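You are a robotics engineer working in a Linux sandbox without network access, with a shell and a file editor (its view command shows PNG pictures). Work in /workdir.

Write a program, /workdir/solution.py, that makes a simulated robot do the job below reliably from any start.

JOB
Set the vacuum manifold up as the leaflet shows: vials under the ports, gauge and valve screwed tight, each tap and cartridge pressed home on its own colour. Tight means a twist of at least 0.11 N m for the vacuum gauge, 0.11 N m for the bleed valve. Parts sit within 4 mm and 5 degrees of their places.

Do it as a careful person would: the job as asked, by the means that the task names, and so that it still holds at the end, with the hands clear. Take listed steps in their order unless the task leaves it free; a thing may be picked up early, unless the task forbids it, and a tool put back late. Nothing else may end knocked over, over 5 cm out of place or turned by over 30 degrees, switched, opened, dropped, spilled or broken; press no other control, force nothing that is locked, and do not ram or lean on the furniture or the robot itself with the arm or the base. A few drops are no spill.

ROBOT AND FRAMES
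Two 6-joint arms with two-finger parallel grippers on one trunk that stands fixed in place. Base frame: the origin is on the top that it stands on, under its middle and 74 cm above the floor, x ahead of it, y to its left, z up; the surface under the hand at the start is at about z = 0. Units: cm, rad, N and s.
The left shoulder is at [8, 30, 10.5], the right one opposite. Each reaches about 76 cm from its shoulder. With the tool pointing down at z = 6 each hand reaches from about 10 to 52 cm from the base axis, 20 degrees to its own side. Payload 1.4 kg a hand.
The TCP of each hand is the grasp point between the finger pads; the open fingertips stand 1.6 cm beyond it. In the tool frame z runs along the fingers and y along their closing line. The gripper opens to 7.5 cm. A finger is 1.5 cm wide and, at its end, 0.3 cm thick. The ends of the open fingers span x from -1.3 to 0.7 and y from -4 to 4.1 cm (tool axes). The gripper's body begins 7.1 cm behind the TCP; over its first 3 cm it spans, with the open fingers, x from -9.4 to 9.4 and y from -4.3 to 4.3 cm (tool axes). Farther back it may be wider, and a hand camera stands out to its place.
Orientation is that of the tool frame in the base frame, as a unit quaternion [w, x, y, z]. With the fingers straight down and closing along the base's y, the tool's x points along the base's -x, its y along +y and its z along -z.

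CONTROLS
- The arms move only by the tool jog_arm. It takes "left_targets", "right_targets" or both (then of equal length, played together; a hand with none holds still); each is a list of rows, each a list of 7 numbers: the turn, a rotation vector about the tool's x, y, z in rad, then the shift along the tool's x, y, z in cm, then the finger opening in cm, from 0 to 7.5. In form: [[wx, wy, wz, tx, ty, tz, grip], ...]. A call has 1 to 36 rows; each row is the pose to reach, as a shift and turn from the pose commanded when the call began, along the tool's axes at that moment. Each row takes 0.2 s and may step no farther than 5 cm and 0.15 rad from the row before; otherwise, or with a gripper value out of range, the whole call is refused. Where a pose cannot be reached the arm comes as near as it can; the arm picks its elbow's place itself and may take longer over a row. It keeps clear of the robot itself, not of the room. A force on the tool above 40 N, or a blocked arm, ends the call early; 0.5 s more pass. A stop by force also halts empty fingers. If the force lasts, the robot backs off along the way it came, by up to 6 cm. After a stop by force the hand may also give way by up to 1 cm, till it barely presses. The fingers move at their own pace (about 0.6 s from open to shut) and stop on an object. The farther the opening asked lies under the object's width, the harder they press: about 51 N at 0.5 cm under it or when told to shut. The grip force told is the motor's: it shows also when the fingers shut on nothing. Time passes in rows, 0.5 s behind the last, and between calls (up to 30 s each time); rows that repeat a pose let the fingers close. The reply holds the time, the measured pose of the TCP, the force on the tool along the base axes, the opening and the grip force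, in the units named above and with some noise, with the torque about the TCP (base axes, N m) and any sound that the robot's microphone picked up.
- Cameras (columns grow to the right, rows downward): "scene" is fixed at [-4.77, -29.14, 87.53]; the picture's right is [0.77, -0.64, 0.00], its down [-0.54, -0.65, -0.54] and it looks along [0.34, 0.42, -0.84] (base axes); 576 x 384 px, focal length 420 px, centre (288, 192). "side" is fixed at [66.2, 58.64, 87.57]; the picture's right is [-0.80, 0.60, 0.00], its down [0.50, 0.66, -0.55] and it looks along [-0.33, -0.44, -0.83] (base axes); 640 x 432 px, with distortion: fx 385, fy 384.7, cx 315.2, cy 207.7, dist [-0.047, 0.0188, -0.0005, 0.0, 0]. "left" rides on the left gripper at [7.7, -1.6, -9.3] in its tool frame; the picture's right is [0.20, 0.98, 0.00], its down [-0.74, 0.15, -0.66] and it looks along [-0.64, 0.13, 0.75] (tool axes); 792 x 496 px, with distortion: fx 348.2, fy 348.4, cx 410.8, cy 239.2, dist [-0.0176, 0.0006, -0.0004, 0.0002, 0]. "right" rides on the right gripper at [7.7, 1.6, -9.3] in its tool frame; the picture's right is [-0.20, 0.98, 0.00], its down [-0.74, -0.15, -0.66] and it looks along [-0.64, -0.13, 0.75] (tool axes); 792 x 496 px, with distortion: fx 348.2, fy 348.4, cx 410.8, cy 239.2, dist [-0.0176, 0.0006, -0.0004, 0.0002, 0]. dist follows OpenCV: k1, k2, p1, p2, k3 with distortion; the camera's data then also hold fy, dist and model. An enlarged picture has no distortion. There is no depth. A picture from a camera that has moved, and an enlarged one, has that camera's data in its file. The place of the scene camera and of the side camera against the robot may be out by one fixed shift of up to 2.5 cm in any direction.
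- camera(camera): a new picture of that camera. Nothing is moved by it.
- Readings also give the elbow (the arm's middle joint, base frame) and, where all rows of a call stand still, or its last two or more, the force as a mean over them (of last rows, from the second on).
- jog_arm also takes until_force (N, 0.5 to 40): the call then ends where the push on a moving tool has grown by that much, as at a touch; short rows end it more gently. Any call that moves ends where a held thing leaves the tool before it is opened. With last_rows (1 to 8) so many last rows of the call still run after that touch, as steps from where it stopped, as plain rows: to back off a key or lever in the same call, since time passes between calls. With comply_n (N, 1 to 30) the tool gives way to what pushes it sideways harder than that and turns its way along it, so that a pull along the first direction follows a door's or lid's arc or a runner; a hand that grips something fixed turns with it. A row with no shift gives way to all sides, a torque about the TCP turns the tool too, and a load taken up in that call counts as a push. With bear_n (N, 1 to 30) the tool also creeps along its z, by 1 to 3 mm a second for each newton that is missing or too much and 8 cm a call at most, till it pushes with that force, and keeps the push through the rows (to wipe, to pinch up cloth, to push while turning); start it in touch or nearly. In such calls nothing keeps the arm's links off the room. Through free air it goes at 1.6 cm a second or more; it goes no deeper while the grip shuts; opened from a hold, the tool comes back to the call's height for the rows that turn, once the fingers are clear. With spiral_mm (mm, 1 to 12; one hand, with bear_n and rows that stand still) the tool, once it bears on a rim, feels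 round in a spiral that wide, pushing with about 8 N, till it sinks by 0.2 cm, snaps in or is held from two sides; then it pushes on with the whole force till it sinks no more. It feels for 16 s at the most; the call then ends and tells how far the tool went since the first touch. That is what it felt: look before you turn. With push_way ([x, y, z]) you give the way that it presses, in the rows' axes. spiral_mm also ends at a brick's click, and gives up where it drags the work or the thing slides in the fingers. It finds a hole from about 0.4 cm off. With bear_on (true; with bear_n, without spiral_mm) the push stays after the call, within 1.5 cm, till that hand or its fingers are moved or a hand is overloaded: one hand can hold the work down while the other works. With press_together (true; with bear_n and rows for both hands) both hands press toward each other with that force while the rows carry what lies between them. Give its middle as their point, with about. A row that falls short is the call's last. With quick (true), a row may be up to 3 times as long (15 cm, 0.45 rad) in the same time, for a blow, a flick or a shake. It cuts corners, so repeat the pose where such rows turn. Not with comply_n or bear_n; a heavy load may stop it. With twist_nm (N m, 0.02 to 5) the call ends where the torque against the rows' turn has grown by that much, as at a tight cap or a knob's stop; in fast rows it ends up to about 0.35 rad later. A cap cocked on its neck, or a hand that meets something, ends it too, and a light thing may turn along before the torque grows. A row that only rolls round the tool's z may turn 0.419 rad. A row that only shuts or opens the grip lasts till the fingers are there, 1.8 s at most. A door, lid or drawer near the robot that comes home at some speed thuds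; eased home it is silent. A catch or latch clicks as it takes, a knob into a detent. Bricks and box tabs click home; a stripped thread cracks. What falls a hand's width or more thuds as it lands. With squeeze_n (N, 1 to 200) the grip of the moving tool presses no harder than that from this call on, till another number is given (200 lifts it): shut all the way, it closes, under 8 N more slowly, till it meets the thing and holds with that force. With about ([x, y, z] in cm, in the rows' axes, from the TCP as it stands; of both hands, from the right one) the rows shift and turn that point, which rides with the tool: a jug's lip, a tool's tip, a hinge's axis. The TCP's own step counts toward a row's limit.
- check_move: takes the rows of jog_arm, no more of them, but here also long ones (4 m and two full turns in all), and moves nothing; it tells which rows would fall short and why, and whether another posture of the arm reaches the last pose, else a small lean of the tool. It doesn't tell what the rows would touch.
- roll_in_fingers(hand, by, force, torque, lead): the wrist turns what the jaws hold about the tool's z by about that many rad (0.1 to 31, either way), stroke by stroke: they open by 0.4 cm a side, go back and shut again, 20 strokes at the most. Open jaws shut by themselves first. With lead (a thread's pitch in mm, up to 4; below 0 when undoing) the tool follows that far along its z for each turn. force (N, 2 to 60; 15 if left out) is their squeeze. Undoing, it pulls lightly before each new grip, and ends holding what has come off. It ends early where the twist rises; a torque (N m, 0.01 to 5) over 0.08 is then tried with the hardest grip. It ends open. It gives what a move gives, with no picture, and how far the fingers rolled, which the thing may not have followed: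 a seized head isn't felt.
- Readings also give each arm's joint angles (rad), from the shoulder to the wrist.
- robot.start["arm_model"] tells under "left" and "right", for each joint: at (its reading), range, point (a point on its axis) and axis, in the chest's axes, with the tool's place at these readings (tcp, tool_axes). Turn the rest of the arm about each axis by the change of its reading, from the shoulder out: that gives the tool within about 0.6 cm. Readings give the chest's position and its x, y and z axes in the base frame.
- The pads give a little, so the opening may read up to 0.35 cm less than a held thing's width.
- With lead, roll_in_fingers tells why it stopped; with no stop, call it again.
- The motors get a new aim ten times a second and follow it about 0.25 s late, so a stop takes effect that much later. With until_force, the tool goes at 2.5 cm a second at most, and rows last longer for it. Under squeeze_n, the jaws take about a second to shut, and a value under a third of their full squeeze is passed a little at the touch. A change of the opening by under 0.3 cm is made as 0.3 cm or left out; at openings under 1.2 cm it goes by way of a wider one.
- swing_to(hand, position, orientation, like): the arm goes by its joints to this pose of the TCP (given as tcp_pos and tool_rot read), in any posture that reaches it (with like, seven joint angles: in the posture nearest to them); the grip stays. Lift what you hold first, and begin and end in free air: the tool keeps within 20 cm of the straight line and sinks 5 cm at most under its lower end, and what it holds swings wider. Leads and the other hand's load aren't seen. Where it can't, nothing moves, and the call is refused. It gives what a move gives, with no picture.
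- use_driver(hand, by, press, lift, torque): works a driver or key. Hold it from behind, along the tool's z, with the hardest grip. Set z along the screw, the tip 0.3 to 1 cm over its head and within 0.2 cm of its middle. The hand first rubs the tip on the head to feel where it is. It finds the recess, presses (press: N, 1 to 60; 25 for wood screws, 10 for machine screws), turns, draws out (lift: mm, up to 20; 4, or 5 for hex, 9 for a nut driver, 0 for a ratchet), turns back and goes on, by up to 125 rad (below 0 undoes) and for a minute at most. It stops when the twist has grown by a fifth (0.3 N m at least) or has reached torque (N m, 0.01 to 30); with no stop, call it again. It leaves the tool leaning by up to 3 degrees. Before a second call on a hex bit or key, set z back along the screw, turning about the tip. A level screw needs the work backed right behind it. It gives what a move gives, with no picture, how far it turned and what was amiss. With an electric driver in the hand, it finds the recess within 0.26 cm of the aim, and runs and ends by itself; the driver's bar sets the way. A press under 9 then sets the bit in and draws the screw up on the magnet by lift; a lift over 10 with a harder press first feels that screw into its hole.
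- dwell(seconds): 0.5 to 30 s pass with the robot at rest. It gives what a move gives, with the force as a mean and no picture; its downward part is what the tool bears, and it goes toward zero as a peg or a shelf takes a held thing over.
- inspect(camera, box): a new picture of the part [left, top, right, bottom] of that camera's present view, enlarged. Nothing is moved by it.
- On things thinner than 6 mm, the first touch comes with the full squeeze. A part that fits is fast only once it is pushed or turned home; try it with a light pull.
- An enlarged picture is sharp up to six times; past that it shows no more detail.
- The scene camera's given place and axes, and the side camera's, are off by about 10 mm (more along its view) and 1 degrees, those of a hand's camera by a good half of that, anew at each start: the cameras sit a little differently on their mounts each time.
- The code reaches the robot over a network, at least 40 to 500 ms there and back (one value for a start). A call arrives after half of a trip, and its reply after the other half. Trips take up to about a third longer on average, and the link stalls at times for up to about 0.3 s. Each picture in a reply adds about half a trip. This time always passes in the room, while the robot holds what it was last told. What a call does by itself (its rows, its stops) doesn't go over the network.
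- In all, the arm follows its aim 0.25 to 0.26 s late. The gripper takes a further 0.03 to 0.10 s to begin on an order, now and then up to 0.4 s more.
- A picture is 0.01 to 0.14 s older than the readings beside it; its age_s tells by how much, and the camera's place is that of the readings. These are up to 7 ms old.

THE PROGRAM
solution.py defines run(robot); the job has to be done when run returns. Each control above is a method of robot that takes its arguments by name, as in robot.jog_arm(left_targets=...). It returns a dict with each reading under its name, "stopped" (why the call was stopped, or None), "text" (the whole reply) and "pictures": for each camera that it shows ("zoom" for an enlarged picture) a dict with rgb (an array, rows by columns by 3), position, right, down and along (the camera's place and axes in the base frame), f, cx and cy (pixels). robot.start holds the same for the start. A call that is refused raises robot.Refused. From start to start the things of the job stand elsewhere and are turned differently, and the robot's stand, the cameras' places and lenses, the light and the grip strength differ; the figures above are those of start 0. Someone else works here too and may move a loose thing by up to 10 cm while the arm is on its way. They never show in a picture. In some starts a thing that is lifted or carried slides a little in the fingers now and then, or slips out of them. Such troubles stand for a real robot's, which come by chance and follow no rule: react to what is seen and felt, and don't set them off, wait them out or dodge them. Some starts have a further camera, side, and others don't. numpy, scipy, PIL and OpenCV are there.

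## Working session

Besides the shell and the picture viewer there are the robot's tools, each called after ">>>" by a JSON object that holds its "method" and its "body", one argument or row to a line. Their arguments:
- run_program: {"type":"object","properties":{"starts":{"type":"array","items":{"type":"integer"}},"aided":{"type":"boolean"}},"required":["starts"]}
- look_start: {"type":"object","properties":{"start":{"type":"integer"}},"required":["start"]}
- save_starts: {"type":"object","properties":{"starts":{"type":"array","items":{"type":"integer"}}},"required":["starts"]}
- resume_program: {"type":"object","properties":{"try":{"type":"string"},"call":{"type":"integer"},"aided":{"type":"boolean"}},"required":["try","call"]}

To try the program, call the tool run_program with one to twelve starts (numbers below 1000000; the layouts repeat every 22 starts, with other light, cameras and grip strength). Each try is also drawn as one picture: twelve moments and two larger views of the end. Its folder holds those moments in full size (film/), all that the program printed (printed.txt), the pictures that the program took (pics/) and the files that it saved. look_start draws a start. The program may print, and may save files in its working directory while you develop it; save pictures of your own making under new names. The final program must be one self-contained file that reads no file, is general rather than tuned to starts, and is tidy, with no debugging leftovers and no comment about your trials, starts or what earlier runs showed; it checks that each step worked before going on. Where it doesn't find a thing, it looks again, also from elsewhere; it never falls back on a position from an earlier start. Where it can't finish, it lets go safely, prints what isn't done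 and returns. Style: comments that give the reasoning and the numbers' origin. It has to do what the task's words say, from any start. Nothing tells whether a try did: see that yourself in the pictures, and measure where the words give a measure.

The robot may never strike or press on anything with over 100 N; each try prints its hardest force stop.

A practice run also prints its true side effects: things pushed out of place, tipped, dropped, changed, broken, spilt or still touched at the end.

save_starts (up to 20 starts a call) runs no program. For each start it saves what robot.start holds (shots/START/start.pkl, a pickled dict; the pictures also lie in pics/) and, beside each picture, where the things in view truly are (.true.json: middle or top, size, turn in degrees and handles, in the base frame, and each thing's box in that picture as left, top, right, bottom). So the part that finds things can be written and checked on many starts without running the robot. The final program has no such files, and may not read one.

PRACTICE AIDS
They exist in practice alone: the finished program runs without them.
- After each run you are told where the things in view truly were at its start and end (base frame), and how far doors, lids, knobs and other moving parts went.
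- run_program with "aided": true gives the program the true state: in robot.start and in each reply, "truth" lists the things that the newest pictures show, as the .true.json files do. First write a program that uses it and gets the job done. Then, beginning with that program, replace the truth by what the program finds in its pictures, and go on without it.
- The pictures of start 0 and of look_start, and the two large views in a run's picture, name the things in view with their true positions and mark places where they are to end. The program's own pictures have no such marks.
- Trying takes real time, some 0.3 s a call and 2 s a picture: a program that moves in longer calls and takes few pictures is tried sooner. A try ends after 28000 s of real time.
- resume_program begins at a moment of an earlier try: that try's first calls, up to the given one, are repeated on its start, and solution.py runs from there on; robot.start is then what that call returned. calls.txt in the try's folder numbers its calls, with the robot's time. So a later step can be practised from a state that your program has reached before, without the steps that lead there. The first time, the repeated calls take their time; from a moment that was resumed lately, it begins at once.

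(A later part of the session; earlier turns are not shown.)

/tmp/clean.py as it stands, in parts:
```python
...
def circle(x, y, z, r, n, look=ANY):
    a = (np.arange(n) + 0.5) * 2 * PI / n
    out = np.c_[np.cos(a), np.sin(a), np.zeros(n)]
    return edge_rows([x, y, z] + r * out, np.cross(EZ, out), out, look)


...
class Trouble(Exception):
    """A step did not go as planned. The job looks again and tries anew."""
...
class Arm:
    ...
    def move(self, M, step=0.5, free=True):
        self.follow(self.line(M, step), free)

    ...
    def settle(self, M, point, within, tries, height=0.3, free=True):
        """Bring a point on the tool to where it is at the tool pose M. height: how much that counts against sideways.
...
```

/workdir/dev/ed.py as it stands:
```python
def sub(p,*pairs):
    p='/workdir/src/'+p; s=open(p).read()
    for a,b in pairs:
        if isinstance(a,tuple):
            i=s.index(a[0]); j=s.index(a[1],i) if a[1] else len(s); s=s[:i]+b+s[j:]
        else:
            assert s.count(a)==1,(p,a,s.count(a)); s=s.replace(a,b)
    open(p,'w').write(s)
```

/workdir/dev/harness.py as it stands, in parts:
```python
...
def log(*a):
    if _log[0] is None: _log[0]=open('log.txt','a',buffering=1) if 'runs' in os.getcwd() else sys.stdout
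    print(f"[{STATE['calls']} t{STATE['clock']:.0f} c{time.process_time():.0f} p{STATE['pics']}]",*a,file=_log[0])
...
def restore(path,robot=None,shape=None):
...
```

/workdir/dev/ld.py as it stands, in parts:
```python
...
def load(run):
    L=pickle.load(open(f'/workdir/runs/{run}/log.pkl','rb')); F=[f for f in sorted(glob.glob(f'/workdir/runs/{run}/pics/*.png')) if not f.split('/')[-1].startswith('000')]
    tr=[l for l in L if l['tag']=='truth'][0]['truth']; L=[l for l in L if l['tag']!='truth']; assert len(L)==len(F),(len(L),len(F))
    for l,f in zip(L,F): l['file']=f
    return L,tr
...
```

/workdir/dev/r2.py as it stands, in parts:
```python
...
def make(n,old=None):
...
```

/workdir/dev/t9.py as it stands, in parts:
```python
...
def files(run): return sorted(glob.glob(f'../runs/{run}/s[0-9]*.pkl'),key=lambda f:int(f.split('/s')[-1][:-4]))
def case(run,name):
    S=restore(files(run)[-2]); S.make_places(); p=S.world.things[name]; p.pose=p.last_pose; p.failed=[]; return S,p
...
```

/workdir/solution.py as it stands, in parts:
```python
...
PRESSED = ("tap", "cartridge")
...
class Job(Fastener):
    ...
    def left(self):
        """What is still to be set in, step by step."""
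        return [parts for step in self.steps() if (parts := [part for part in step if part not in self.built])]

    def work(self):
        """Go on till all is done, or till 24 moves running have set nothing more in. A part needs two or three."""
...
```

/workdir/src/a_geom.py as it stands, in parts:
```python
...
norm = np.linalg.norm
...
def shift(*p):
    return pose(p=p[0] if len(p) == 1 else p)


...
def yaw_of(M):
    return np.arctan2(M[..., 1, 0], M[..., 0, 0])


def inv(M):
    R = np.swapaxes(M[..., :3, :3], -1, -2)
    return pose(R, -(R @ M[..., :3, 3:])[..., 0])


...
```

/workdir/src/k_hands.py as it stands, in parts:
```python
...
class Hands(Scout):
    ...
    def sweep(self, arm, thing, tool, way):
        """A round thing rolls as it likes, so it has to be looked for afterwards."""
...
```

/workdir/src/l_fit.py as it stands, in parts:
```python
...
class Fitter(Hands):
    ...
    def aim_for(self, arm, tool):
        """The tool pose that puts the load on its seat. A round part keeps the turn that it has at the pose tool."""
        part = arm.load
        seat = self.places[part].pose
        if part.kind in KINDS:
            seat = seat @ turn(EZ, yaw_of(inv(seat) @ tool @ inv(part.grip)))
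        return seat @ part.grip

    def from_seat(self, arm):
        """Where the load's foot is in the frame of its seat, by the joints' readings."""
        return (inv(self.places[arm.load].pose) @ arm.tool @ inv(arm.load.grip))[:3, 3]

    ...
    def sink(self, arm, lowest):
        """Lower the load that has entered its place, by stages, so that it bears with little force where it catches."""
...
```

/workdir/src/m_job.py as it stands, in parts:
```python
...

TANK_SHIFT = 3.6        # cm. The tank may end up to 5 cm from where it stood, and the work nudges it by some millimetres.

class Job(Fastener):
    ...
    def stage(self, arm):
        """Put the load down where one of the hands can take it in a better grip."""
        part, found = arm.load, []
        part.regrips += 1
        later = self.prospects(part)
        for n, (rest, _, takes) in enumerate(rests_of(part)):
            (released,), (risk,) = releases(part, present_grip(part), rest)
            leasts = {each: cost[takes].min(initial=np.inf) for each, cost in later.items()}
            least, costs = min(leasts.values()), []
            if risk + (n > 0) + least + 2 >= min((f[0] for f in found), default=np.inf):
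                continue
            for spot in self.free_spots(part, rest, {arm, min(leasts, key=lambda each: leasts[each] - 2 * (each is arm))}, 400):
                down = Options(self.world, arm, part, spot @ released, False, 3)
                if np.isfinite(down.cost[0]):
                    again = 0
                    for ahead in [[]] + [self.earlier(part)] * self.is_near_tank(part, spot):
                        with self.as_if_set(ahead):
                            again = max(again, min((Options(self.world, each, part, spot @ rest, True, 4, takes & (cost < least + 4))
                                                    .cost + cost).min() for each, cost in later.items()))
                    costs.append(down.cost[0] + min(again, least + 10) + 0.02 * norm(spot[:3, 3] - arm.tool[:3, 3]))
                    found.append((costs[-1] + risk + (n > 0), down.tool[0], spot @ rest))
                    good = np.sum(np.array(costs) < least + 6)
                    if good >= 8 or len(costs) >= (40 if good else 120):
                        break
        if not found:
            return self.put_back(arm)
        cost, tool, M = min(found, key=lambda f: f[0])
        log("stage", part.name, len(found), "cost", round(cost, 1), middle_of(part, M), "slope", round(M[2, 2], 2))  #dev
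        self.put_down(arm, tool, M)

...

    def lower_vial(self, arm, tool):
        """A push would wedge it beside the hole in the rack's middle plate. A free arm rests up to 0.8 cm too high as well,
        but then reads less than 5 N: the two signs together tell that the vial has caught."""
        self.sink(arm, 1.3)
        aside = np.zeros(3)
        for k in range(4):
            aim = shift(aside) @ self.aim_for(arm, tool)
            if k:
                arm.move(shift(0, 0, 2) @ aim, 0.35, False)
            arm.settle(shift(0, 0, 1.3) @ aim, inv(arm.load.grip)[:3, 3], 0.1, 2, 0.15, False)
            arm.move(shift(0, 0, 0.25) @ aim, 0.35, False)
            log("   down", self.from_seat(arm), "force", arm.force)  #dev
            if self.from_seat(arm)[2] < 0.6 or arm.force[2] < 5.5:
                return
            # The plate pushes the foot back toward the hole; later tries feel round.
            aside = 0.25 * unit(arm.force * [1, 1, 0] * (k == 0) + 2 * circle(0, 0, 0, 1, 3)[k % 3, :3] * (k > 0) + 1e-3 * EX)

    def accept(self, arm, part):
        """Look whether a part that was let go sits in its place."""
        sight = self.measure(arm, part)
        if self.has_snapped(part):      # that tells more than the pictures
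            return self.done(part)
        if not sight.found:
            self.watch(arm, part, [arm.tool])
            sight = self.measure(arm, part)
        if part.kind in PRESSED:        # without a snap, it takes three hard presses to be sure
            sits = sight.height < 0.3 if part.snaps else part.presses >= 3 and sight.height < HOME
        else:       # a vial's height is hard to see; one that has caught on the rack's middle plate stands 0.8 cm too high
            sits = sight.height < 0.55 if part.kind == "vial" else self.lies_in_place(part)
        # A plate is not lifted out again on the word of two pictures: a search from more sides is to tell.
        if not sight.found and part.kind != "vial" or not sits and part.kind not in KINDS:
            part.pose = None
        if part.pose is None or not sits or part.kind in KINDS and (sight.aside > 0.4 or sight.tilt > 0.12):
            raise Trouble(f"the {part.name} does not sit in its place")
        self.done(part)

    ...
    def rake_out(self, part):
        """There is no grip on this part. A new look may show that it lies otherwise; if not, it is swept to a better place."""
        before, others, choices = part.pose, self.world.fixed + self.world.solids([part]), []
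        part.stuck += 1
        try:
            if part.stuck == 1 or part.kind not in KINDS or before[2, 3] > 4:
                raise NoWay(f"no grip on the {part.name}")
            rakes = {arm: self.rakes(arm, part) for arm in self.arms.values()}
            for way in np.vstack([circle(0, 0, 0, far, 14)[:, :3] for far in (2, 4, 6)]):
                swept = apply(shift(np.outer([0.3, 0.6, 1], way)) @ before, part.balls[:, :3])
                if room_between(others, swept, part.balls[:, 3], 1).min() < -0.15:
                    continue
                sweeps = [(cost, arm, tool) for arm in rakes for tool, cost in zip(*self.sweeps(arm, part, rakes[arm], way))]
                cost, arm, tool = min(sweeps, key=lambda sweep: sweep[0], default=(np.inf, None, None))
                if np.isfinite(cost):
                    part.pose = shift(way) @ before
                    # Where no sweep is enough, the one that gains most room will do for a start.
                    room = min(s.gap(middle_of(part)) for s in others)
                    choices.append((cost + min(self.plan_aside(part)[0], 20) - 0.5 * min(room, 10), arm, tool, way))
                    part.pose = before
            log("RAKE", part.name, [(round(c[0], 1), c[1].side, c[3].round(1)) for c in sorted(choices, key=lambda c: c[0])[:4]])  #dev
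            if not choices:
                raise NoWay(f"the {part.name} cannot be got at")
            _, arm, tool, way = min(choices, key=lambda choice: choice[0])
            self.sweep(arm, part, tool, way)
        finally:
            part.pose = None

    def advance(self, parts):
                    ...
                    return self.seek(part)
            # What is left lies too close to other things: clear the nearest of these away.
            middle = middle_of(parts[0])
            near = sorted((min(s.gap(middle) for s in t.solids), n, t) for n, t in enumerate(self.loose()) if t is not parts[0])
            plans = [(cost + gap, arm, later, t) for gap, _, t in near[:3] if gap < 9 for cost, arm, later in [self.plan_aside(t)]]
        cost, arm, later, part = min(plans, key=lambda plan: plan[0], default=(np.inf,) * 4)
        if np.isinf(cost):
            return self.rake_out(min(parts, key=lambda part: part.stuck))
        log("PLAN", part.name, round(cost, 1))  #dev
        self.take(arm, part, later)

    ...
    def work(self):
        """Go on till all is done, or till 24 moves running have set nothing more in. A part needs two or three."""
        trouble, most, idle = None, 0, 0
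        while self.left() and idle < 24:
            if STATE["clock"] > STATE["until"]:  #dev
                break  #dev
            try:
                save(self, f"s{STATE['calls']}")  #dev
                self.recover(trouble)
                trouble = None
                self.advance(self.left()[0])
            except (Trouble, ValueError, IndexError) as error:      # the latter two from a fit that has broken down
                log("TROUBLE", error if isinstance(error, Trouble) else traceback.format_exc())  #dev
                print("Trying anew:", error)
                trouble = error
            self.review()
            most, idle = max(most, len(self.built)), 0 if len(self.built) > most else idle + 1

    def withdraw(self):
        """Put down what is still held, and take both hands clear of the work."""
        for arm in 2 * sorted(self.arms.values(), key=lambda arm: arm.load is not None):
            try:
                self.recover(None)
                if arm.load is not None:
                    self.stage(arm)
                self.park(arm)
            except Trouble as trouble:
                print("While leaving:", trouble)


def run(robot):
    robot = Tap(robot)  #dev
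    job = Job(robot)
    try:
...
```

```bash
cd /workdir/dev; cat > t12.py <<'EOF'
from t9 import *
import os
for d in sorted(glob.glob('../runs/01[78]_start*')):
    run=os.path.basename(d); F=files(run)
    if len(F)<4: continue
    P=[]
    for f in (F[0],F[len(F)//4],F[len(F)//3],F[len(F)//2],F[-2]):
        try: S=restore(f); P.append((len(S.built),S.tank.pose))
        except Exception as e: pass
    print(run,[(n,round(float(norm((M-P[0][1])[:2,3])),1),round(np.degrees(yaw_of(inv(P[0][1])@M)))) for n,M in P[1:]])
EOF
python t12.py; grep -n -E "stroke|SET (gauge|valve|cover)|measure" ../runs/018_start80/log.txt | sed -n '/SET cover/,/SET valve/p' | grep -v "^$" | cut -c1-210 | tail -40
```

```text
017_start67 [(8, 0.2, 0), (9, 0.1, -1), (11, 0.3, -3), (19, 0.4, -3)]
017_start68 [(3, 0.1, 0), (4, 0.3, 0), (5, 0.2, 0), (9, 0.1, 0)]
017_start69 [(1, 0.0, 0), (1, 0.0, 0), (1, 0.4, 0), (1, 2.0, 0)]
017_start70 [(8, 0.1, 0), (9, 0.1, -1), (13, 0.1, -1), (19, 0.2, 0)]
017_start71 [(6, 0.3, 1), (8, 0.2, 1), (11, 0.6, -1), (19, 0.7, 0)]
017_start72 [(2, 0.1, 1), (3, 0.2, 1), (4, 0.2, 1), (8, 0.1, 0)]
017_start73 [(8, 0.2, 0), (9, 0.2, 0), (12, 0.2, -1), (19, 2.0, 6)]
017_start74 [(7, 0.1, -1), (8, 0.5, 1), (11, 0.8, -1), (19, 0.7, 0)]
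017_start75 [(5, 0.2, 0), (6, 0.1, 0), (10, 0.1, -1), (19, 0.1, 0)]
017_start76 [(8, 6.6, 1), (9, 6.6, -1), (13, 6.7, -1), (19, 6.6, -1)]
017_start77 [(8, 3.8, 0), (9, 3.8, -1), (10, 3.6, -1), (19, 3.8, 0)]
018_start78 [(8, 0.2, 0), (8, 0.2, 0), (10, 0.0, -1), (19, 0.1, 0)]
018_start79 [(8, 0.1, 0), (9, 0.2, -1), (13, 0.3, 0), (19, 0.2, -1)]
018_start80 [(8, 0.2, 0), (8, 0.2, 0), (9, 6.6, 22), (14, 6.3, 21)]
018_start82 [(7, 0.2, 0), (7, 0.8, -4), (11, 0.3, 0), (19, 0.2, 0)]
018_start84 [(7, 0.2, 0), (9, 0.1, -1), (11, 0.1, -1), (19, 0.2, 0)]
018_start87 [(6, 0.1, 0), (7, 0.3, 0), (10, 0.1, -1), (19, 0.4, -1)]
018_start88 [(7, 3.9, 0), (8, 3.8, 0), (11, 4.4, 2), (19, 4.2, 2)]
018_start90 [(8, 0.1, 0), (10, 0.3, -1), (14, 0.3, 0), (19, 0.2, 0)]
018_start91 [(6, 0.1, -1), (7, 0.1, -1), (9, 0.2, -1), (14, 0.5, 0)]
018_start94 [(7, 0.2, 0), (9, 0.2, 0), (11, 0.3, -1), (19, 0.4, -1)]
018_start98 [(8, 0.3, 0), (9, 0.2, 0), (12, 0.2, -2), (19, 0.3, -1)]
208:[455 t852 c61 p129]    measure part [0.84 0.88] cover [0.74 0.49] grip [ 0.9   0.4  -0.   -0.01 -0.19 -0.  ] base [-0.   -0.    0.2   0.22  0.09 -0.02] cam [-0.   -0.    0.   -0.03  0.03 -0.31] 
210:[464 t865 c61 p129]    stroke 9 slip 0.26 open 2.42 twist [0.05 0.08 0.07] friction 0.04 force [ 5.8 -4.9  1.4]
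211:[467 t866 c61 p131]    measure part [0.91 0.  ] cover [0.68 0.45] grip [-1.9   0.    0.   -0.02  0.06  0.06] base [ 0.    0.   -0.1  -0.09  0.11 -0.04] cam [ 0.   -0.1   0.   -0.06 -0.09 -0.28] 
213:[476 t881 c61 p131]    stroke 10 slip 0.26 open 2.35 twist [0.01] friction 0.06 force [ 4.2 -1.4  4.1]
214:[479 t882 c61 p133]    measure part [0.83 0.85] cover [0.59 0.46] grip [ 2.6  -1.7   0.    0.24 -0.53 -0.05] base [-0.2  -0.1   1.5   0.5   0.23  0.11] cam [-0.3  -0.2   0.3   0.14  0.11 -0.32] 
216:[490 t898 c62 p133]    stroke 11 slip 0.26 open 2.5 twist [0.05 0.05 0.03] friction 0.04 force [ 3.1 -0.7  1. ]
217:[493 t899 c62 p135]    measure part [0.   0.84] cover [0.57 0.34] grip [ 0.4  -0.7   0.    0.29 -0.18 -0.04] base [0.   0.   0.2  0.45 0.21 0.09] cam [-0.   -0.1   0.1   0.15  0.14 -0.41] 
230:[527 t977 c71 p144]    measure part [0.97 0.72] cover [0.5  0.51] grip [-0.4   0.4   0.1  -0.02 -0.    0.05] base [ 0.2   0.1   1.9  -0.25 -0.18 -0.1 ] cam [ 0.1   0.    0.1   0.3  -0.11  0.05] 
233:[534 t983 c71 p146]    measure part [0.96 0.73] cover [0.65 0.51] grip [-0.    0.    0.   -0.    0.01  0.02] base [ 0.1   0.1   0.5   0.02 -0.07 -0.03] cam [ 0.2  -0.    0.1   0.25 -0.04  0.04] 
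236:[542 t991 c72 p148]    measure part [0.95 0.74] cover [0.68 0.52] grip [ 1.5   0.4   0.   -0.01  0.04 -0.02] base [0.1  0.2  0.3  0.05 0.12 0.01] cam [ 0.2   0.1   0.    0.25 -0.02  0.06] 
239:[546 t997 c72 p148]    strokes left 3.12 0.0
241:[550 t1003 c72 p150]    measure part [0.97 0.93] cover [0.55 0.58] grip [ 0.4   0.9  -0.    0.37  0.02  0.18] base [ 0.    0.1  -1.    0.24  0.3   0.03] cam [ 0.3  -0.2   0.1   0.14  0.04  0.02] 
243:[557 t1016 c72 p150]    stroke 0 slip 0.26 open 4.08 twist [-0.01  0.    0.02] friction 0.07 force [ 3.2 -2.2  5.1]
244:[560 t1018 c72 p152]    measure part [1.   0.88] cover [0.7  0.56] grip [ 0.3  -0.7   0.    0.06  0.04 -0.06] base [ 0.2   0.   -0.2   0.07  0.06  0.03] cam [ 0.2  -0.1  -0.    0.1   0.01  0.02] 
246:[567 t1036 c72 p152]    stroke 1 slip 0.26 open 4.08 twist [-0.01  0.05  0.01] friction 0.04 force [ 5.6 -2.1  5.4]
247:[570 t1037 c72 p154]    measure part [1.   0.87] cover [0.66 0.59] grip [ 0.1  -0.1   0.    0.03 -0.02 -0.03] base [ 0.1  -0.   -0.1   0.04  0.    0.05] cam [ 0.1  -0.1   0.    0.02  0.03 -0.01] 
249:[579 t1058 c72 p154]    stroke 2 slip 0.26 open 4.08 twist [-0.01  0.04 -0.01] friction 0.08 force [ 4.8 -1.1  5.4]
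250:[582 t1059 c73 p156]    measure part [1.   0.91] cover [0.62 0.58] grip [-0.2   0.    0.    0.06  0.02 -0.1 ] base [ 0.1   0.   -0.1   0.02  0.06 -0.01] cam [ 0.1   0.   -0.    0.21  0.08  0.04] 
252:[588 t1076 c73 p156]    stroke 3 slip 0.26 open 4.06 twist [0.04 0.02 0.01] friction 0.07 force [ 4.6 -1.9  3.3]
253:[591 t1078 c73 p158]    measure part [1.   0.86] cover [0.64 0.55] grip [ 0.1  -0.2   0.    0.02  0.03 -0.06] base [ 0.1   0.1  -0.1  -0.02  0.04  0.03] cam [ 0.1  -0.   -0.    0.23  0.01  0.05] 
255:[603 t1100 c73 p158]    stroke 4 slip 0.26 open 4.06 twist [0.02 0.04 0.03 0.01 0.03 0.02] friction 0.08 force [ 4.6 -2.4  4.9]
256:[606 t1102 c73 p160]    measure part [0.99 0.9 ] cover [0.66 0.58] grip [-0.1   0.    0.   -0.03  0.05 -0.07] base [ 0.1   0.   -0.4  -0.05  0.07  0.  ] cam [ 0.    0.   -0.    0.26  0.01  0.08] 
258:[617 t1123 c73 p160]    stroke 5 slip 0.26 open 4.1 twist [0.02 0.03 0.05 0.06 0.11 0.39] friction 0.06 force [ 6.2 -3.3  4.3]
259:[620 t1124 c73 p162]    measure part [0.99 0.83] cover [0.65 0.59] grip [ 0.1  -0.1   0.    0.04  0.03 -0.05] base [ 0.   -0.   -0.8  -0.01 -0.02  0.03] cam [ 0.   -0.   -0.    0.24  0.08  0.06] 
261:[625 t1136 c73 p162]    stroke 6 slip 0.26 open 4.08 twist [0.3] friction 0.05 force [-6.1  2.6 -0.3]
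262:[628 t1138 c73 p164]    measure part [0.99 0.85] cover [0.75 0.59] grip [-0.3   0.    0.    0.08 -0.07 -0.08] base [ 0.1  -0.2  -0.1   0.12 -0.04 -0.04] cam [ 0.1  -0.   -0.1   0.2   0.14  0.1 ] 
264:[628 t1138 c73 p164] SET gauge
268:[642 t1168 c76 p169]    measure part [0.81 0.74] cover [0.59 0.75] grip [ 0.6  -1.9   0.   -0.04  0.03 -0.04] base [-0.1   0.    0.4  -0.2   0.08 -0.09] cam [-0.2  -0.2   0.    0.14  0.1   0.11] 
270:[644 t1168 c76 p171]    measure part [0.8  0.77] cover [0.59 0.76] grip [ 0.2   0.2   0.    0.02 -0.    0.01] base [-0.1  -0.    0.    0.03 -0.02  0.01] cam [-0.2  -0.2  -0.    0.13  0.1   0.1 ] 
272:[644 t1168 c76 p171]    strokes left 1.82 10.0
274:[649 t1181 c77 p173]    measure part [0.92 0.78] cover [0.64 0.7 ] grip [0.1  2.1  0.   0.19 0.08 0.02] base [-0.3   0.1   0.1   0.26 -0.    0.06] cam [-0.1  -0.    0.1  -0.06  0.01 -0.03] 
276:[656 t1193 c77 p173]    stroke 0 slip 0.26 open 2.35 twist [-0.01  0.    0.02  0.05] friction 0.07 force [ 0.3 -1.3 -3. ]
277:[659 t1194 c77 p175]    measure part [0.82 0.69] cover [0.72 0.67] grip [-2.6  -0.9  -0.    0.11  0.24  0.12] base [ 0.1  -0.    0.5   0.14  0.37  0.15] cam [-0.1  -0.1   0.2   0.05 -0.09 -0.17] 
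280:[669 t1211 c77 p175]    strokes left 2.6 48.0
282:[674 t1226 c77 p177]    measure part [0.72 0.77] cover [0.54 0.59] grip [ 2.2  -0.1   0.    0.06 -0.04 -0.19] base [-0.1  -0.3   0.4   0.06 -0.18 -0.15] cam [ 0.   -0.1  -0.1   0.06 -0.14 -0.34] 
284:[682 t1238 c77 p177]    stroke 0 slip 0.26 open 2.4 twist [0.05 0.07 0.47] friction 0.07 force [-6.8 -0.2 -0.6]
285:[685 t1239 c78 p179]    measure part [0.73 0.66] cover [0.67 0.61] grip [ 0.3   1.3   0.    0.05 -0.14 -0.1 ] base [-0.    0.1  -0.8  -0.09 -0.14 -0.09] cam [ 0.   -0.1  -0.   -0.01 -0.03 -0.26] 
287:[692 t1251 c78 p179]    stroke 1 slip 0.26 open 2.4 twist [-0.03  0.22] friction 0.07 force [ 6.3 -6.8  1.2]
288:[695 t1252 c78 p181]    measure part [0.77 0.76] cover [0.67 0.61] grip [ 1.   -0.7  -0.    0.01 -0.04 -0.04] base [-0.1   0.   -0.3   0.09 -0.09 -0.02] cam [-0.   -0.1  -0.1  -0.08  0.02 -0.24] 
290:[695 t1252 c78 p181] SET valve
```

```bash
cd /workdir; sed -n '160,229p' runs/018_start80/log.txt | grep -v "^        offset" | sed -E 's/grip \[[^]]*\] //; s/cam \[[^]]*\]//' | cut -c1-190; cat /tmp/all2.txt
```

```text
[335 t649 c56 p100] TROUBLE the manifold is not where it was seen
[339 t663 c57 p101] big cover 0.77 406 (array([33.07, 14.3 ]), -71)
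[342 t678 c57 p101]    post right  478 40 worth 0.74 far 33 up 0.3
[345 t679 c57 p103]    measure part [0.88 0.54] cover [0.76 0.63] base [ 0.2  -0.1   0.2   0.08 -0.09 -0.04]  
[350 t686 c57 p103]    peck 0 start [ 0.07 -0.1  -0.09] left [-0.12 -0.02  0.36] force [ 1.3 -2.   4.4]
[352 t686 c57 p105]    measure part [0.98 0.5 ] cover [0.7  0.72] base [ 0.   -0.1   0.1  -0.11 -0.08 -0.05]  
[352 t686 c57 p105]    turned 0.0 [0.01 0.02 0.42] [ 1.3 -2.   4.4]
[355 t691 c58 p105]    strokes left 2.73 10.0
[360 t713 c58 p105]    post right  492 69 worth 0.76 far 37 up 0.26
[362 t713 c58 p107]    measure part [0.91 0.55] cover [0.61 0.45] base [-0.2  -0.1  -0.   -0.    0.09  0.03]  
[372 t728 c58 p107] TROUBLE the jaws have not shut on the valve
[372 t728 c58 p107]    strokes left 2.73 30.0
[373 t732 c58 p107]    post right stays 474 45 worth 1.21 far 37 up 0.25
[375 t732 c59 p109]    measure part [0.82 0.48] cover [0.7 0.5] base [-0.1  -0.1   0.4  -0.11 -0.    0.02]  
[385 t746 c59 p109] TROUBLE the jaws have not shut on the valve
[385 t746 c59 p109]    strokes left 1.3 10.0
[386 t750 c59 p109]    post right stays 513 56 worth 0.93 far 37 up 0.24
[388 t750 c59 p111]    measure part [0.89 0.6 ] cover [0.83 0.47] base [-0.1   0.   -0.7   0.17  0.02 -0.14]  
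[395 t762 c59 p111]    stroke 0 slip 0.26 open 2.5 twist [0.05] friction 0.07 force [ 3.3 -1.   5. ]
[398 t763 c59 p113]    measure part [0.81 0.72] cover [0.74 0.52] base [-0.1   0.   -0.2   0.26  0.13  0.12]  
[401 t771 c60 p113]    stroke 1 slip 0.26 open 2.35 twist [0.02] friction 0.06 force [ 8.1 -3.4  8.2]
[404 t773 c60 p115]    measure part [0.85 0.75] cover [0.74 0.48] base [-0.    0.    0.7   0.14  0.14  0.03]  
[411 t786 c60 p115]    stroke 2 slip 0.26 open 2.4 twist [0.04] friction 0.07 force [ 6.9 -4.9  3.7]
[414 t787 c60 p117]    measure part [0.84 0.  ] cover [0.62 0.53] base [-0.   -0.   -0.3  -0.21 -0.14 -0.03]  
[417 t795 c60 p117]    stroke 3 slip 0.26 open 2.47 twist [0.01] friction 0.04 force [ 4.7 -1.8  3.6]
[420 t797 c60 p119]    measure part [0.86 0.81] cover [0.77 0.48] base [-0.   -0.    0.1   0.2   0.05  0.03]  
[423 t806 c60 p119]    stroke 4 slip 0.26 open 2.35 twist [0.02] friction 0.09 force [3.2 0.2 4.1]
[426 t807 c60 p121]    measure part [0.85 0.75] cover [0.59 0.53] base [-0.   -0.    0.    0.09 -0.09 -0.08]  
[429 t816 c60 p121]    stroke 5 slip 0.26 open 2.47 twist [0.02] friction 0.05 force [ 6.1 -2.8  5.8]
[432 t817 c60 p123]    measure part [0.86 0.75] cover [0.75 0.5 ] base [0.   0.   0.5  0.11 0.17 0.06]  
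[435 t826 c60 p123]    stroke 6 slip 0.26 open 2.35 twist [-0.01] friction 0.05 force [ 6.1 -2.5  4.1]
[438 t827 c61 p125]    measure part [0.85 0.78] cover [0.74 0.45] base [-0.1  -0.    0.5   0.16  0.1   0.06]  
[444 t839 c61 p125]    stroke 7 slip 0.26 open 2.5 twist [0.01] friction 0.08 force [ 3.3 -1.1  3.8]
[447 t840 c61 p127]    measure part [0.86 0.9 ] cover [0.67 0.51] base [ 0.   -0.    0.7   0.1  -0.02  0.01]  
[452 t850 c61 p127]    stroke 8 slip 0.26 open 2.35 twist [0.   0.02 0.04] friction 0.02 force [-0.7  1.2  2.3]
[455 t852 c61 p129]    measure part [0.84 0.88] cover [0.74 0.49] base [-0.   -0.    0.2   0.22  0.09 -0.02]  
[464 t865 c61 p129]    stroke 9 slip 0.26 open 2.42 twist [0.05 0.08 0.07] friction 0.04 force [ 5.8 -4.9  1.4]
[467 t866 c61 p131]    measure part [0.91 0.  ] cover [0.68 0.45] base [ 0.    0.   -0.1  -0.09  0.11 -0.04]  
[476 t881 c61 p131]    stroke 10 slip 0.26 open 2.35 twist [0.01] friction 0.06 force [ 4.2 -1.4  4.1]
[479 t882 c61 p133]    measure part [0.83 0.85] cover [0.59 0.46] base [-0.2  -0.1   1.5   0.5   0.23  0.11]  
[490 t898 c62 p133]    stroke 11 slip 0.26 open 2.5 twist [0.05 0.05 0.03] friction 0.04 force [ 3.1 -0.7  1. ]
[493 t899 c62 p135]    measure part [0.   0.84] cover [0.57 0.34] base [0.   0.   0.2  0.45 0.21 0.09]  
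[494 t901 c62 p135] TROUBLE the valve does not stand in its boss
[503 t926 c65 p138] parts [('gauge', None)] 2
[508 t940 c69 p140] parts [('gauge', 0.4)] 1
[508 t940 c70 p140] PLAN gauge 3.5
[510 t952 c71 p141] take gauge left slant 68 width 4.17 open 5.4 askew 0 score 0.97 97 moved [ 0.1  -0.04  0.09] at [40.78 17.03  2.12]
[510 t952 c71 p141]    paint None
[514 t958 c71 p141]    close on [ 0.25 -0.12  0.79] [ 0.25 -0.12  0.79] spare 0.6
[519 t964 c71 p141]    close on [0.37 0.03 0.79] [ 0.16 -0.09  0.07] spare 0.6
[520 t966 c71 p141]    opening 4.03 want 4.17
[522 t967 c71 p142]    in hand 0.96 72 [-0.5  -0.2  -0.8   0.22  0.01  0.  ] opening 4.03
[524 t976 c71 p142]    post right  599 120 worth 0.74 far 34 up 0.41
```

```bash
cd /workdir; grep -l Traceback runs/01[4-8]_start*/log.txt; grep -h -A12 Traceback runs/01[6-8]_start*/log.txt | grep -E "Error|error" | sort | uniq -c; grep -h -E "Giving up|While leaving" runs/01[6-8]_start*/printed.txt | sort | uniq -c; sed -n '/^class Tap/,/^def /p' dev/harness.py
```

```text
runs/015_start53/log.txt
runs/015_start54/log.txt
class Tap:
    def __init__(s,r): s.r=r; s.start=r.start; s.Refused=r.Refused; s.rec=[]
    def __getattr__(s,n):
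        def call(**k):
            STATE['calls']+=1; o=getattr(s.r,n)(**k); STATE['clock']=o.get('clock',STATE['clock'])
            if o.get('text') and any(w in o['text'] for w in('leant','sound','heard','click','thud','crack','short by')): log('SAID',said(None,o))
            for p in o.get('pictures',{}).values(): STATE['pics']+=1; p['id']=(os.getcwd(),STATE['pics'])
            if 'runs' in os.getcwd():
                with open('rec.pkl','ab') as f: pickle.dump((STATE['calls'],n,k,{a:b for a,b in o.items() if a not in('pictures','truth')},STATE.get('tag'),{x:a.aim for x,a in STATE.get('arms',{}).items()}),f)
            if o.get('stopped'): log('STOPPED',n,o['stopped'])
            if 'truth' in o: STATE['truth']=o['truth']
            return o
        return call
_init=b_vision.Picture.__init__
def init(s,data,*a): _init(s,data,*a); s.id=data.get('id')
```

```bash
cd /workdir/src; cat > /tmp/e5.py <<'EOF'
import sys; sys.path.insert(0,'/workdir/dev')
from ed import sub
sub('m_job.py',
(("    def lower_vial(self, arm, tool):","    def accept(self, arm, part):"),
'''    def lower_vial(self, arm, tool):
        """A push would wedge it beside the hole in the rack's middle plate, which it finds by itself. A free arm may rest
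        as high as a vial that has caught on that plate, but then it reads under 5 N."""
        self.sink(arm, 1.3)
        for aside in (np.zeros(3), *circle(0, 0, 0, 0.2, 3)[:, :3]):        # later tries feel round the aim
            aim = shift(aside) @ self.aim_for(arm, tool)
            arm.settle(shift(0, 0, 1.3) @ aim, inv(arm.load.grip)[:3, 3], 0.1, 2, 0.15, False)
            arm.move(shift(0, 0, 0.25) @ aim, 0.35, False)
            log("   down", self.from_seat(arm), "force", arm.force)  #dev
            if self.from_seat(arm)[2] < 0.6 or arm.force[2] < 5.5:
                return
            arm.move(shift(0, 0, 2) @ aim, 0.35, False)
        arm.move(shift(0, 0, self.places[arm.load].lift) @ aim, 0.6, False)
        raise Trouble(f"the {arm.load.name} catches in the rack")

'''),
("""        log("stage", part.name""","""        print(f"Putting the {part.name} down, to take it anew.")
        log("stage", part.name"""),
("""            self.sweep(arm, part, tool, way)
""","""            print(f"Sweeping the {part.name} out of its corner.")
            self.sweep(arm, part, tool, way)
"""),
("""        log("PLAN", part.name""","""        print(f"Taking the {part.name} with the {arm.side} hand.")
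        log("PLAN", part.name"""),
("""            except (Trouble, ValueError, IndexError) as error:      # the latter two from a fit that has broken down
""","""            except MISHAPS as error:
"""),
("""            except Trouble as trouble:
                print("While leaving:", trouble)
""","""            except MISHAPS as error:
                print("While leaving:", error)
"""),
("""TANK_SHIFT = 3.6 ""","""MISHAPS = Trouble, ValueError, IndexError       # the latter two from a fit that has broken down
TANK_SHIFT = 3.6 """),
("""    except Trouble as trouble:
        print("Giving up:", trouble)
    except Exception:  #dev
        log(traceback.format_exc())  #dev
    finally:
        job.withdraw()
""","""    except Exception as error:      # whatever it is, the hands are to let go safely
        print("Giving up:", repr(error))
        log(traceback.format_exc())  #dev
    job.withdraw()
"""))
EOF
python /tmp/e5.py; cd ../dev; python build.py; python lint.py | grep -v "unused arg"; sleep 200; cat /tmp/all2.txt; ls -la /tmp/r2_*.txt | awk '{print $8,$9}' | sort | tail -5
```

```text
twice: set() lines 3607
unused top ['_', 'run']
unused attr []
long lines []
04:04 /tmp/r2_12.txt
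04:05 /tmp/r2_13.txt
04:05 /tmp/r2_14.txt
04:05 /tmp/r2_15.txt
04:05 /tmp/r2_16.txt
```

```bash
cd /workdir/src; sed -n '/^def probes/,$p' i_find.py
```

```text
def probes(thing):
    """Points in a part's paint and points just outside, round the paint's middle, with their weights."""
    kind = KINDS[thing.kind]
    solids = [s for s in thing.shape.solids if s.is_round and kind.low < s.centre[2] < kind.high]
    P = lattice([-3, -3, kind.low - 1], [3, 3, kind.high + 1], 0.25).reshape(-1, 3)
    gap = np.min([s.gap(P) for s in solids], 0)
    P = [RANDOM.choice(P[keep], n) for keep, n in ((gap < -0.15, 30), ((gap > 0.4) & (gap < 0.7), 60))]
    return np.vstack(P) - EZ * kind.middle, np.r_[np.full(30, 1 / 30), np.full(60, -1 / 60)]


def paint_on(thing, M, views):
    """How much of its own paint these views show where a part at M would have it: 0.5 to 0.9 if it is there."""
    kind = KINDS[thing.kind]
    P = apply(M, np.vstack([circle(0, 0, z, 0.3, 4)[:, :3] for z in np.linspace(kind.low + 0.5, kind.high - 0.5, 7)]))
    return fused(views, P[None], paint_at)[..., PAINTS.index(thing.colour or kind.paint)].mean()


def best_lay(thing, cloud, corner, seed, rest=None):
    """The pose of a part's middle that lays its paint best over a cloud of that paint (cells of 0.3 cm), and how well.
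    Random tries are drawn ever closer round the best ones."""
    points, weights = probes(thing)
    kind, n = KINDS[thing.kind], 900 if rest is None else 300
    free = np.array([1, 1, rest is None, 1, rest is None])       # x, y, z, heading, slope
    tries = np.c_[seed + RANDOM.normal(0, 0.2 * (kind.high - kind.low), (n, 3)), RANDOM.uniform(-PI, PI, (n, 2)) * [1, 0.5]]
    if rest is not None:
        tries[:, [4, 2]] = rest
    for size in (0.3, 0.15, 0.08, 0):
        M = shift(tries[:, :3]) @ turn(EZ, tries[:, 3]) @ turn(EY, PI / 2 - tries[:, 4])
        merit = ndimage.map_coordinates(cloud, ((apply(M, points) - corner) / 0.3).T, order=1).T @ weights
        best = tries[np.argsort(-merit)[:15]]
        tries = np.r_[best, RANDOM.choice(best, n // 2) + size * free * RANDOM.normal(size=(n // 2, 5))]
    return M[merit.argmax()], merit.max()


def fit_part(thing, M, pictures, screens, prior, reaches):
    """As fit, but the prior is on the part's middle, along the base axes."""
    A = adjoint(inv(M) @ shift(middle_of(thing, M)))
    return fit(thing.shape, M, pictures, A @ prior @ A.T, reaches, screens)


def fit_lever(thing, M, pictures, screens, reach):
    """Seek a tap's lever all round."""
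    return max((fit(thing.shape, M @ turn(EZ, k * PI / 4), pictures, spread([1, 1, 20], 0.03), (2 * reach, reach), screens)
                for k in range(8)), key=lambda r: r.score)


def foot_height(thing, M):
    """The height of the lowest point of a thing at M."""
    heights = []
    for s in thing.shape.placed(M):
        up = np.abs(s.M[2, :3])
        heights.append(s.centre[2] - (s.half[0] * norm(up[:2]) + s.half[2] * up[2] if s.is_round else up @ s.half))
    return min(heights)


def swept(thing, point, headings, slopes, pictures, screens):
    """Of the poses with these headings and slopes that touch the bench near a point, the two whose edges show best."""
    moves, found = lattice([-2.25, -2.25, 0], [2.25, 2.25, 0], 0.25).reshape(-1, 3), []
    for heading, slope in itertools.product(headings, slopes):
        M = flat(*point[:2], heading) @ turn(EY, PI / 2 - slope) @ flat(0, 0, PI / 2, -KINDS[thing.kind].middle)
        M = shift(0, 0, -foot_height(thing, M)) @ M
        middle, merit, count = middle_of(thing, M), np.zeros(len(moves)), 40
        for o in (Outline(p, thing.shape, M, screens(p)) for p in pictures[:4]):
            if len(o.points) > 8:
                shifts = o.picture.project(middle + moves) - o.picture.project(middle[None])
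                merit, count = merit + len(o.points) * o.support(shifts, max(0.18 * o.scale, 1.5), 30), count + len(o.points)
        found.append((merit.max() / count, shift(moves[merit.argmax()]) @ M))
    return [M for _, M in sorted(found, key=lambda f: -f[0])[:2]]


def fit_seed(thing, views, seed, world):
    """The best fit of a part near a point, or None. It most likely rests on the bench, but it may lean on something."""
    kind, near = KINDS[thing.kind], best_views(views, seed, 10)
    if len(near) < 2:
        return None
    reach = min(kind.high - kind.low + 1.5, 6)
    cells = lattice(np.maximum(seed - reach, [-99, -99, 0.1]), seed + reach, 0.3)
    cloud = fused(near, cells, paint_at)[..., PAINTS.index(thing.colour or kind.paint)]
    pictures, few = [v.picture for v in near[:6]], cells[::3, ::3, ::3].reshape(-1, 3)
    screens = {p: [s for s in world.screens(p) if hidden([s], few, p.pose[:3, 3], -0.5).any()] for p in pictures}.get

    def judged(guesses, rests):
        prior = spread([2, 2, 15], [0.4, 0.4, 0.15]) if rests else spread(12, 0.4)
        result = max((fit_part(thing, G, pictures, screens, prior, narrowing(0.6, 0.14)) for G in guesses), key=lambda r: r.score)
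        if thing.kind == "tap" and result.score > 0.3:
            result = fit_lever(thing, result.pose, pictures, screens, 0.14)
        result.score -= 10 / max(result.seen, 10)
        if thing.kind != "gauge":       # edges alone do not tell blue from purple, or a vial from a plate's rim
            result.score -= 3 * max(0.4 - paint_on(thing, result.pose, near), 0)
        if not rests:       # it cannot float
            balls = apply(result.pose, thing.balls[:, :3])
            result.score -= 0.08 if room_between(world.solids(), balls[None], thing.balls[:, 3], 1)[0] < 0.4 else 0.3
        return result

    best = Fit(None, None, 0, -1)
    for rest in [*kind.rests, None]:
        if thing.kind in BOSSES and rest is not None:
            # The knob and the dial are about as high as wide, so their clouds tell little about their axes.
            guesses = swept(thing, seed, np.arange(1 if abs(rest[0]) > 1 else 14) * PI / 7, rest[:1], pictures, screens)
        else:
            M, merit = best_lay(thing, cloud, cells[0, 0, 0], seed, rest)
            ends = [M, M @ turn(EX, PI) if rest is None else shift(M[:3, 3]) @ turn(EZ, PI) @ pose(M[:3, :3])]
            guesses = [G @ shift(0, 0, -kind.middle) for G in ends if merit > 0.12]
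        if guesses:
            best = max(best, judged(guesses, rest is not None), key=lambda r: r.score)
        if best.score > 0.75:
            break
    # Where only a part of it fits, the cloud may have misled. It may also lean on something, with one end down.
    for slopes, enough in (([kind.rests[0, 0]], 0.68), ([-0.9, -0.6, -0.3, 0.3, 0.6, 0.9], SURE)):
        if 0.22 < best.score < enough and thing.kind not in BOSSES:
            headings = np.arctan2(best.pose[1, 2], best.pose[0, 2]) + np.add.outer([0, PI], [-0.2, 0, 0.2]).ravel()
            guesses = swept(thing, middle_of(thing, best.pose), headings, slopes, pictures, screens)
            best = max(best, judged(guesses, len(slopes) == 1), key=lambda r: r.score)
    if best.pose is None:
        return None
    # It cannot lie in the bench, and no grip would be found on it there.
    best.pose = shift(0, 0, max(kind.rests[:, 1].min() - 0.08 - middle_of(thing, best.pose)[2], 0)) @ best.pose
    return best


def find_parts(world, views, parts, low, high):
    """Give a pose to each of these parts that the views show within a box. Returns the places that need a closer look."""
    P = lattice(low, high, 0.7)
    clouds = fused(views, P, paint_at)
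    known = [t for t in world.things.values() if t.holder is None and t.kind != "unseen"]

    def is_free(point, room):
        # The leaflet and the cover have the parts' colours printed on them.
        return all(s.gap(point) > (max(room, 1.2) if t.kind in ("leaflet", "cover") and 2 < point[2] < 11 else room)
                   for t in known for s in t.solids) and all(s.gap(point) > room for s in world.fixed)

    def assign(least):
        for result, alike in sorted(candidates, key=lambda c: -c[0].score):
            free = [t for t in alike if t.pose is None]
            if free and result.score > least and is_free(middle_of(free[0], result.pose), 0.3):
                free[0].pose, free[0].score = result.pose, result.score
                known.append(free[0])

    candidates, hints = [], {}
    for kind, paint in sorted({(t.kind, t.colour or KINDS[t.kind].paint) for t in parts}):
        alike = [t for t in parts if t.kind == kind and t.colour in (None, paint)]
        blur = {"vial": [0.6, 0.6, 2], "gauge": 1.5}.get(kind, 0.6)
        field = ndimage.gaussian_filter(clouds[..., PAINTS.index(paint)], blur)
        seeds = [P[tuple(k)] for k in peaks(field, 0.14, 2 + (kind == "vial"))]
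        if kind == "gauge":     # from above, little of it is dark: its dial's rim shows it better
            dials = edge_guesses(views, [shift(*low[:2], 3.3)], high - low, circle(0, 0, 3.3, 1.87, 40), 0.25, [0])
            seeds = [M[:3, 3] + 2.4 * EZ for _, M in dials] + seeds
        seeds = [seed for seed in seeds if is_free(seed, 0.8 if kind == "gauge" else 0)
                 or kind == "vial" and is_free(seed * [1, 1, 0] + 5 * EZ, 0.5)]
        good, hints[alike[0]] = [], seeds[:1 + len(alike)]
        for seed in seeds[:(6 if kind == "gauge" else 3) + 2 * len(alike)]:
            if len(good) < len(alike) and all(norm((seed - done)[:2]) > 1.5 for done in good):
                result = fit_seed(alike[0], views, seed, world)
                if result is not None and is_free(middle_of(alike[0], result.pose), 0.3):
                    candidates.append((result, alike))
                    middle = middle_of(alike[0], result.pose)
                    good += [middle] * bool(result.score > 0.62 and all(norm(middle - done) > 1 for done in good))
        if kind == "cartridge":     # these come first, as a tap would fit their coloured halves too
            assign(0.45)
    assign(0.38)
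    return ([middle_of(t) for t in parts if t.pose is not None and t.score < SURE] +
            [seed for t, seeds in hints.items() for seed in seeds if is_free(seed, 0.5)
             and any(u.pose is None and (u.kind, u.colour) == (t.kind, t.colour) for u in parts)])
```

```bash
cd /workdir/src; sed -n '/^class View/,/^def peaks/p' i_find.py; sleep 100; cat /tmp/all2.txt
```

```text
class View:
    """A picture, and how far its camera sees in each direction past the things that are known."""

    def __init__(self, picture, screens):
        self.picture, self.eye = picture, picture.pose[:3, 3]
        u, v = np.meshgrid(*(np.arange(1.5, n, 4) for n in picture.size))
        free = 150 * free_sight(screens, self.eye + 150 * picture.rays(np.stack([u, v], -1)), self.eye)
        self.depth = cv2.erode(free.reshape(u.shape).astype(np.float32), np.ones((3, 3), np.uint8))

    def look(self, P):
        """The pixels of points (rows x columns x 3), and weights: 0 where hidden, less from afar."""
        uv, far = self.picture.project(P), norm(P - self.eye, axis=-1)
        shown = self.picture.inside(uv) & (sample(self.depth, uv / 4 - 0.375) > far - 0.8)
        ahead = (P - self.eye) @ self.picture.pose[:3, 2] > 4
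        return uv, (shown * ahead * np.minimum(self.picture.f / 11 / far, 1) ** 2).astype(np.float32)


def lattice(low, high, step):
    return np.stack(np.meshgrid(*(np.arange(a, b + 1e-6, step) for a, b in zip(low, high)), indexing="ij"), -1)


def fused(views, P, measure):
    """The mean over the views of measure(picture, pixels) at each point. A point that few of them show counts less."""
    total, weights, rows = 0, 0.5, P.reshape(len(P), -1, 3)
    if not views:
        return np.zeros(P.shape[:-1] + (len(PAINTS),))
    for view in views:
        uv, weight = view.look(rows)
        total, weights = total + measure(view.picture, uv) * weight[..., None], weights + weight[..., None]
    return (total / weights).reshape(P.shape[:-1] + (-1,))


def paint_at(picture, uv):
    return np.concatenate([sample(four, uv / 2 - 0.25) for four in paints(picture)], -1) / np.float32(255)


def best_views(views, point, count):
    """Those that show a point best, from sides as different as may be."""
    worth = np.array([view.look(point + lattice([-1, -1, 0], [1, 1, 0], 1)[:, :, 0])[1].mean() for view in views])
    sides, chosen = unit([view.eye - point for view in views]), []
    while len(chosen) < count and worth.max() > 0.03:
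        k = worth.argmax()
        chosen.append(views[k])
        worth = worth * np.clip(angle_between(sides, sides[k]) / 0.5, 0.4, 1) * (np.arange(len(views)) != k)
    return chosen


def peaks(field, least, apart):
```

```bash
for i in $(seq 60); do [ -s /tmp/all2.txt ] && break; sleep 3; done; sleep 2; cat /tmp/all2.txt
```

```text
== 0: 11 stages; [589 t987 c41 p180] END []
== 1: 8 stages; [572 t948 c43 p169] END []
== 2: 5 stages; [517 t874 c36 p160] END []
== 3: 9 stages; [566 t977 c47 p174] END []
== 4: 5 stages; [516 t847 c39 p162] END []
== 5: 5 stages; [503 t836 c38 p160] END []
== 6: 8 stages; [551 t946 c39 p170] END []
== 7: 6 stages; [524 t912 c39 p161] END []
== 8: 8 stages; [550 t914 c35 p167] END []
== 9: 5 stages; [498 t850 c38 p158] END []
== 10: 9 stages; [564 t952 c57 p170] END []
== 11: 10 stages; [574 t956 c42 p175] END []
== 12: 5 stages; [500 t848 c28 p158] END []
== 13: 9 stages; [553 t971 c41 p170] END []
== 14: 6 stages; [535 t896 c39 p169] END []
== 15: 5 stages; [516 t869 c43 p160] END []
== 16: 9 stages; [571 t1018 c46 p170] END []
== 17: 11 stages; [600 t1037 c57 p178] END []
== 18: 7 stages; [550 t990 c53 p166] END []
== 19: 9 stages; [571 t1002 c40 p170] END []
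== 20: 6 stages; [532 t945 c38 p161] END []
== 21: 4 stages; [485 t779 c27 p155] END []
```

```bash
cd /workdir/dev; cat r2.py; sed -n '/^def restore/,/^def trace/p' harness.py
```

```text
# offline smoke test of the job: stored survey + a fake robot; pictures tell nothing
from fake import *
from sv import *
from m_job import *
import m_job,k_hands; k_hands.paint_on=lambda *a:1
m_job.save=lambda *a:0; STATE.update(until=1e9,short=False)
class F2(Fake):
    def inspect(s,camera,box):
        r=s.camera(camera); return dict(pictures=dict(zoom=r['pictures'][camera]))
    def jog_arm(s,**k):
        r=Fake.jog_arm(s,**k); side='left' if 'left_targets' in k else 'right'
        if r[side+'_opening']==0: r[side+'_opening']=s.now[side+'_opening']=s.job.now.width
        return r
    def put(s,side,M):
        r=Fake.put(s,side,M)
        if hasattr(s,'job') and s.job.arms[side].load is not None:
            q=inverse(side,M)[0]; q=q-s.job.arms[side].bearing(q); old=s.last.get(side,q); q=np.clip(np.clip(old,q-LAG[:,0],q+LAG[:,0]),Q_LOW,Q_HIGH); s.now[side+'_joint angles']=reading_of(side,q)
        s.last[side]=joints_of(side,s.now[side+'_joint angles']); return dict(s.now)
    last={}
    def roll_in_fingers(s,**k): return dict(s.now)
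def make(n,old=None):
    old=old or restore(f'/workdir/dev/sv/{n}.pkl'); F=F2(n); S=Job(Tap(F)); F.job=S; S.survey=S.eyes.survey=old.survey; S.calibrating=False
    for s,a in S.arms.items(): a.model=old.survey.arms[s]; a.anchor(old.arms[s].q)
    for k,t in old.world.things.items(): S.world.things[k].pose=t.pose
    for t in S.parts:
        if t.pose is not None: t.pose=shift(0,0,max(KINDS[t.kind].rests[:,1].min()-.08-middle_of(t)[2],0))@t.pose
    S.unseen.pose=None; S.walls.pose=S.holders.pose
    S.sought=lambda thing,M,*a:Fit(M,np.eye(6)*1e4,100,.9)
    S.arms["right"].parked[0] = np.interp(S.walls.pose[1, 3], [-35, -27, -10], [-1, -0.6, 0])
    grasp=S.grasp
    def t2(arm,thing,*c): S.now=thing; return grasp(arm,thing,*c)
    S.grasp=t2; S.now=S.tank
    def s2(p):
        angle,arm,grip=S.best_stroke(p); log('   strokes',arm.side,round(angle,2),np.degrees(angle_between(grip[:3,2],-EZ)).round())
        tools=shift(p.pose[:3,3])@turn(EZ,[0,-angle/2,-angle])@grip; S.reach(arm,shift(0,0,2.5)@tools[0],6); S.watch(arm,p,tools); p.pose=S.places[p].pose; S.done(p)
    S.screw=s2
    for a in S.arms.values():
        def push(f,*x,a=a):
            if f[0]>2: a.move(shift(0,0,-S.from_seat(a)[2])@a.tool); S.sounds.snaps+=f[0]>20
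        a.push=push
    S.seek_manifold=lambda:0
    def seek(p): raise Trouble('not found')
    S.seek=seek
    return S
if __name__=='__main__':
    for n in map(int,sys.argv[1:]): S=make(n); S.work(); S.withdraw(); log('END',[p.name for x in S.steps() for p in x if p not in S.built])
def restore(path,robot=None,shape=None):
    class U(pickle.Unpickler):
        def persistent_load(s,i): return robot if i=='robot' else None
    job=U(open(path,'rb')).load()
    import c_shapes as C
    for t in job.world.things.values():
        f=getattr(C,t.kind+'_shape',None)
        if not hasattr(t,'last_pose'): t.last_pose=t.pose if t.pose is not None or getattr(t,'last_seen',None) is None else C.shift(t.last_seen)
        t.snaps=getattr(t,'snaps',0)
        if f: t.shape=f(C.COLOURS[t.colour]) if t.colour else f(); t.pose=t.pose; t.__dict__.pop('balls',None)
    import f_arm
    job.sounds=getattr(job,'sounds',None) or f_arm.Sounds()
    for a in job.arms.values(): a.sounds=job.sounds; a.mate=job.arms['left' if a.side=='right' else 'right']
    for t in job.world.things.values(): t.cleared=getattr(t,'cleared',0)
    job.tank_is_settled=getattr(job,'tank_is_settled',True); job.manifold_is_fresh=getattr(job,'manifold_is_fresh',False)
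    return job

def trace(tag,picture,*items):
```

```bash
cd /workdir/dev; python build.py; cat > t13.py <<'EOF'
# the clean build, on the fake robot, from the stuck states
import r2
from r2 import *
from t9 import case
import importlib.util
spec=importlib.util.spec_from_file_location('sol','/workdir/solution.py'); sol=importlib.util.module_from_spec(spec); spec.loader.exec_module(sol)
sol.paint_on=lambda *a:1
r2.Job=sol.Job; r2.Trouble=sol.Trouble
run,name=sys.argv[1:3]
old,p=case(run,name); S=make(int(run.split('start')[1])%22,old)
S.built=[S.world.things[t.name] for t in old.built]; S.tank_is_settled=True; S.sounds.snaps=sum(t.kind in PRESSED for t in S.built)
def seek(p): print('seek',p.name); p.pose=p.last_pose
S.seek=seek
S.work(); S.withdraw(); print('LEFT',[p.name for x in S.left() for p in x])
EOF
(python t13.py 018_start90 "red cartridge" 2>&1 | tail -20 > /tmp/a90.txt &  python t13.py 018_start80 "blue tap" 2>&1 | tail -40 > /tmp/a80.txt; wait); cat /tmp/a90.txt /tmp/a80.txt | cut -c1-150
```

```text
twice: set() lines 3607
Trying anew: no grip on the red cartridge
seek red cartridge
Sweeping the red cartridge out of its corner.
seek red cartridge
Taking the red cartridge with the right hand.
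The red cartridge is in its place.
LEFT []
Trying anew: no grip on the blue tap
seek blue tap
Sweeping the blue tap out of its corner.
seek blue tap
Taking the blue tap with the left hand.
Putting the blue tap down, to take it anew.
Taking the blue tap with the left hand.
The blue tap is in its place.
Taking the red cartridge with the left hand.
The red cartridge is in its place.
Taking the yellow cartridge with the right hand.
The yellow cartridge is in its place.
Taking the green cartridge with the right hand.
The green cartridge is in its place.
Taking the blue cartridge with the left hand.
The blue cartridge is in its place.
Taking the purple cartridge with the right hand.
The purple cartridge is in its place.
LEFT []
```

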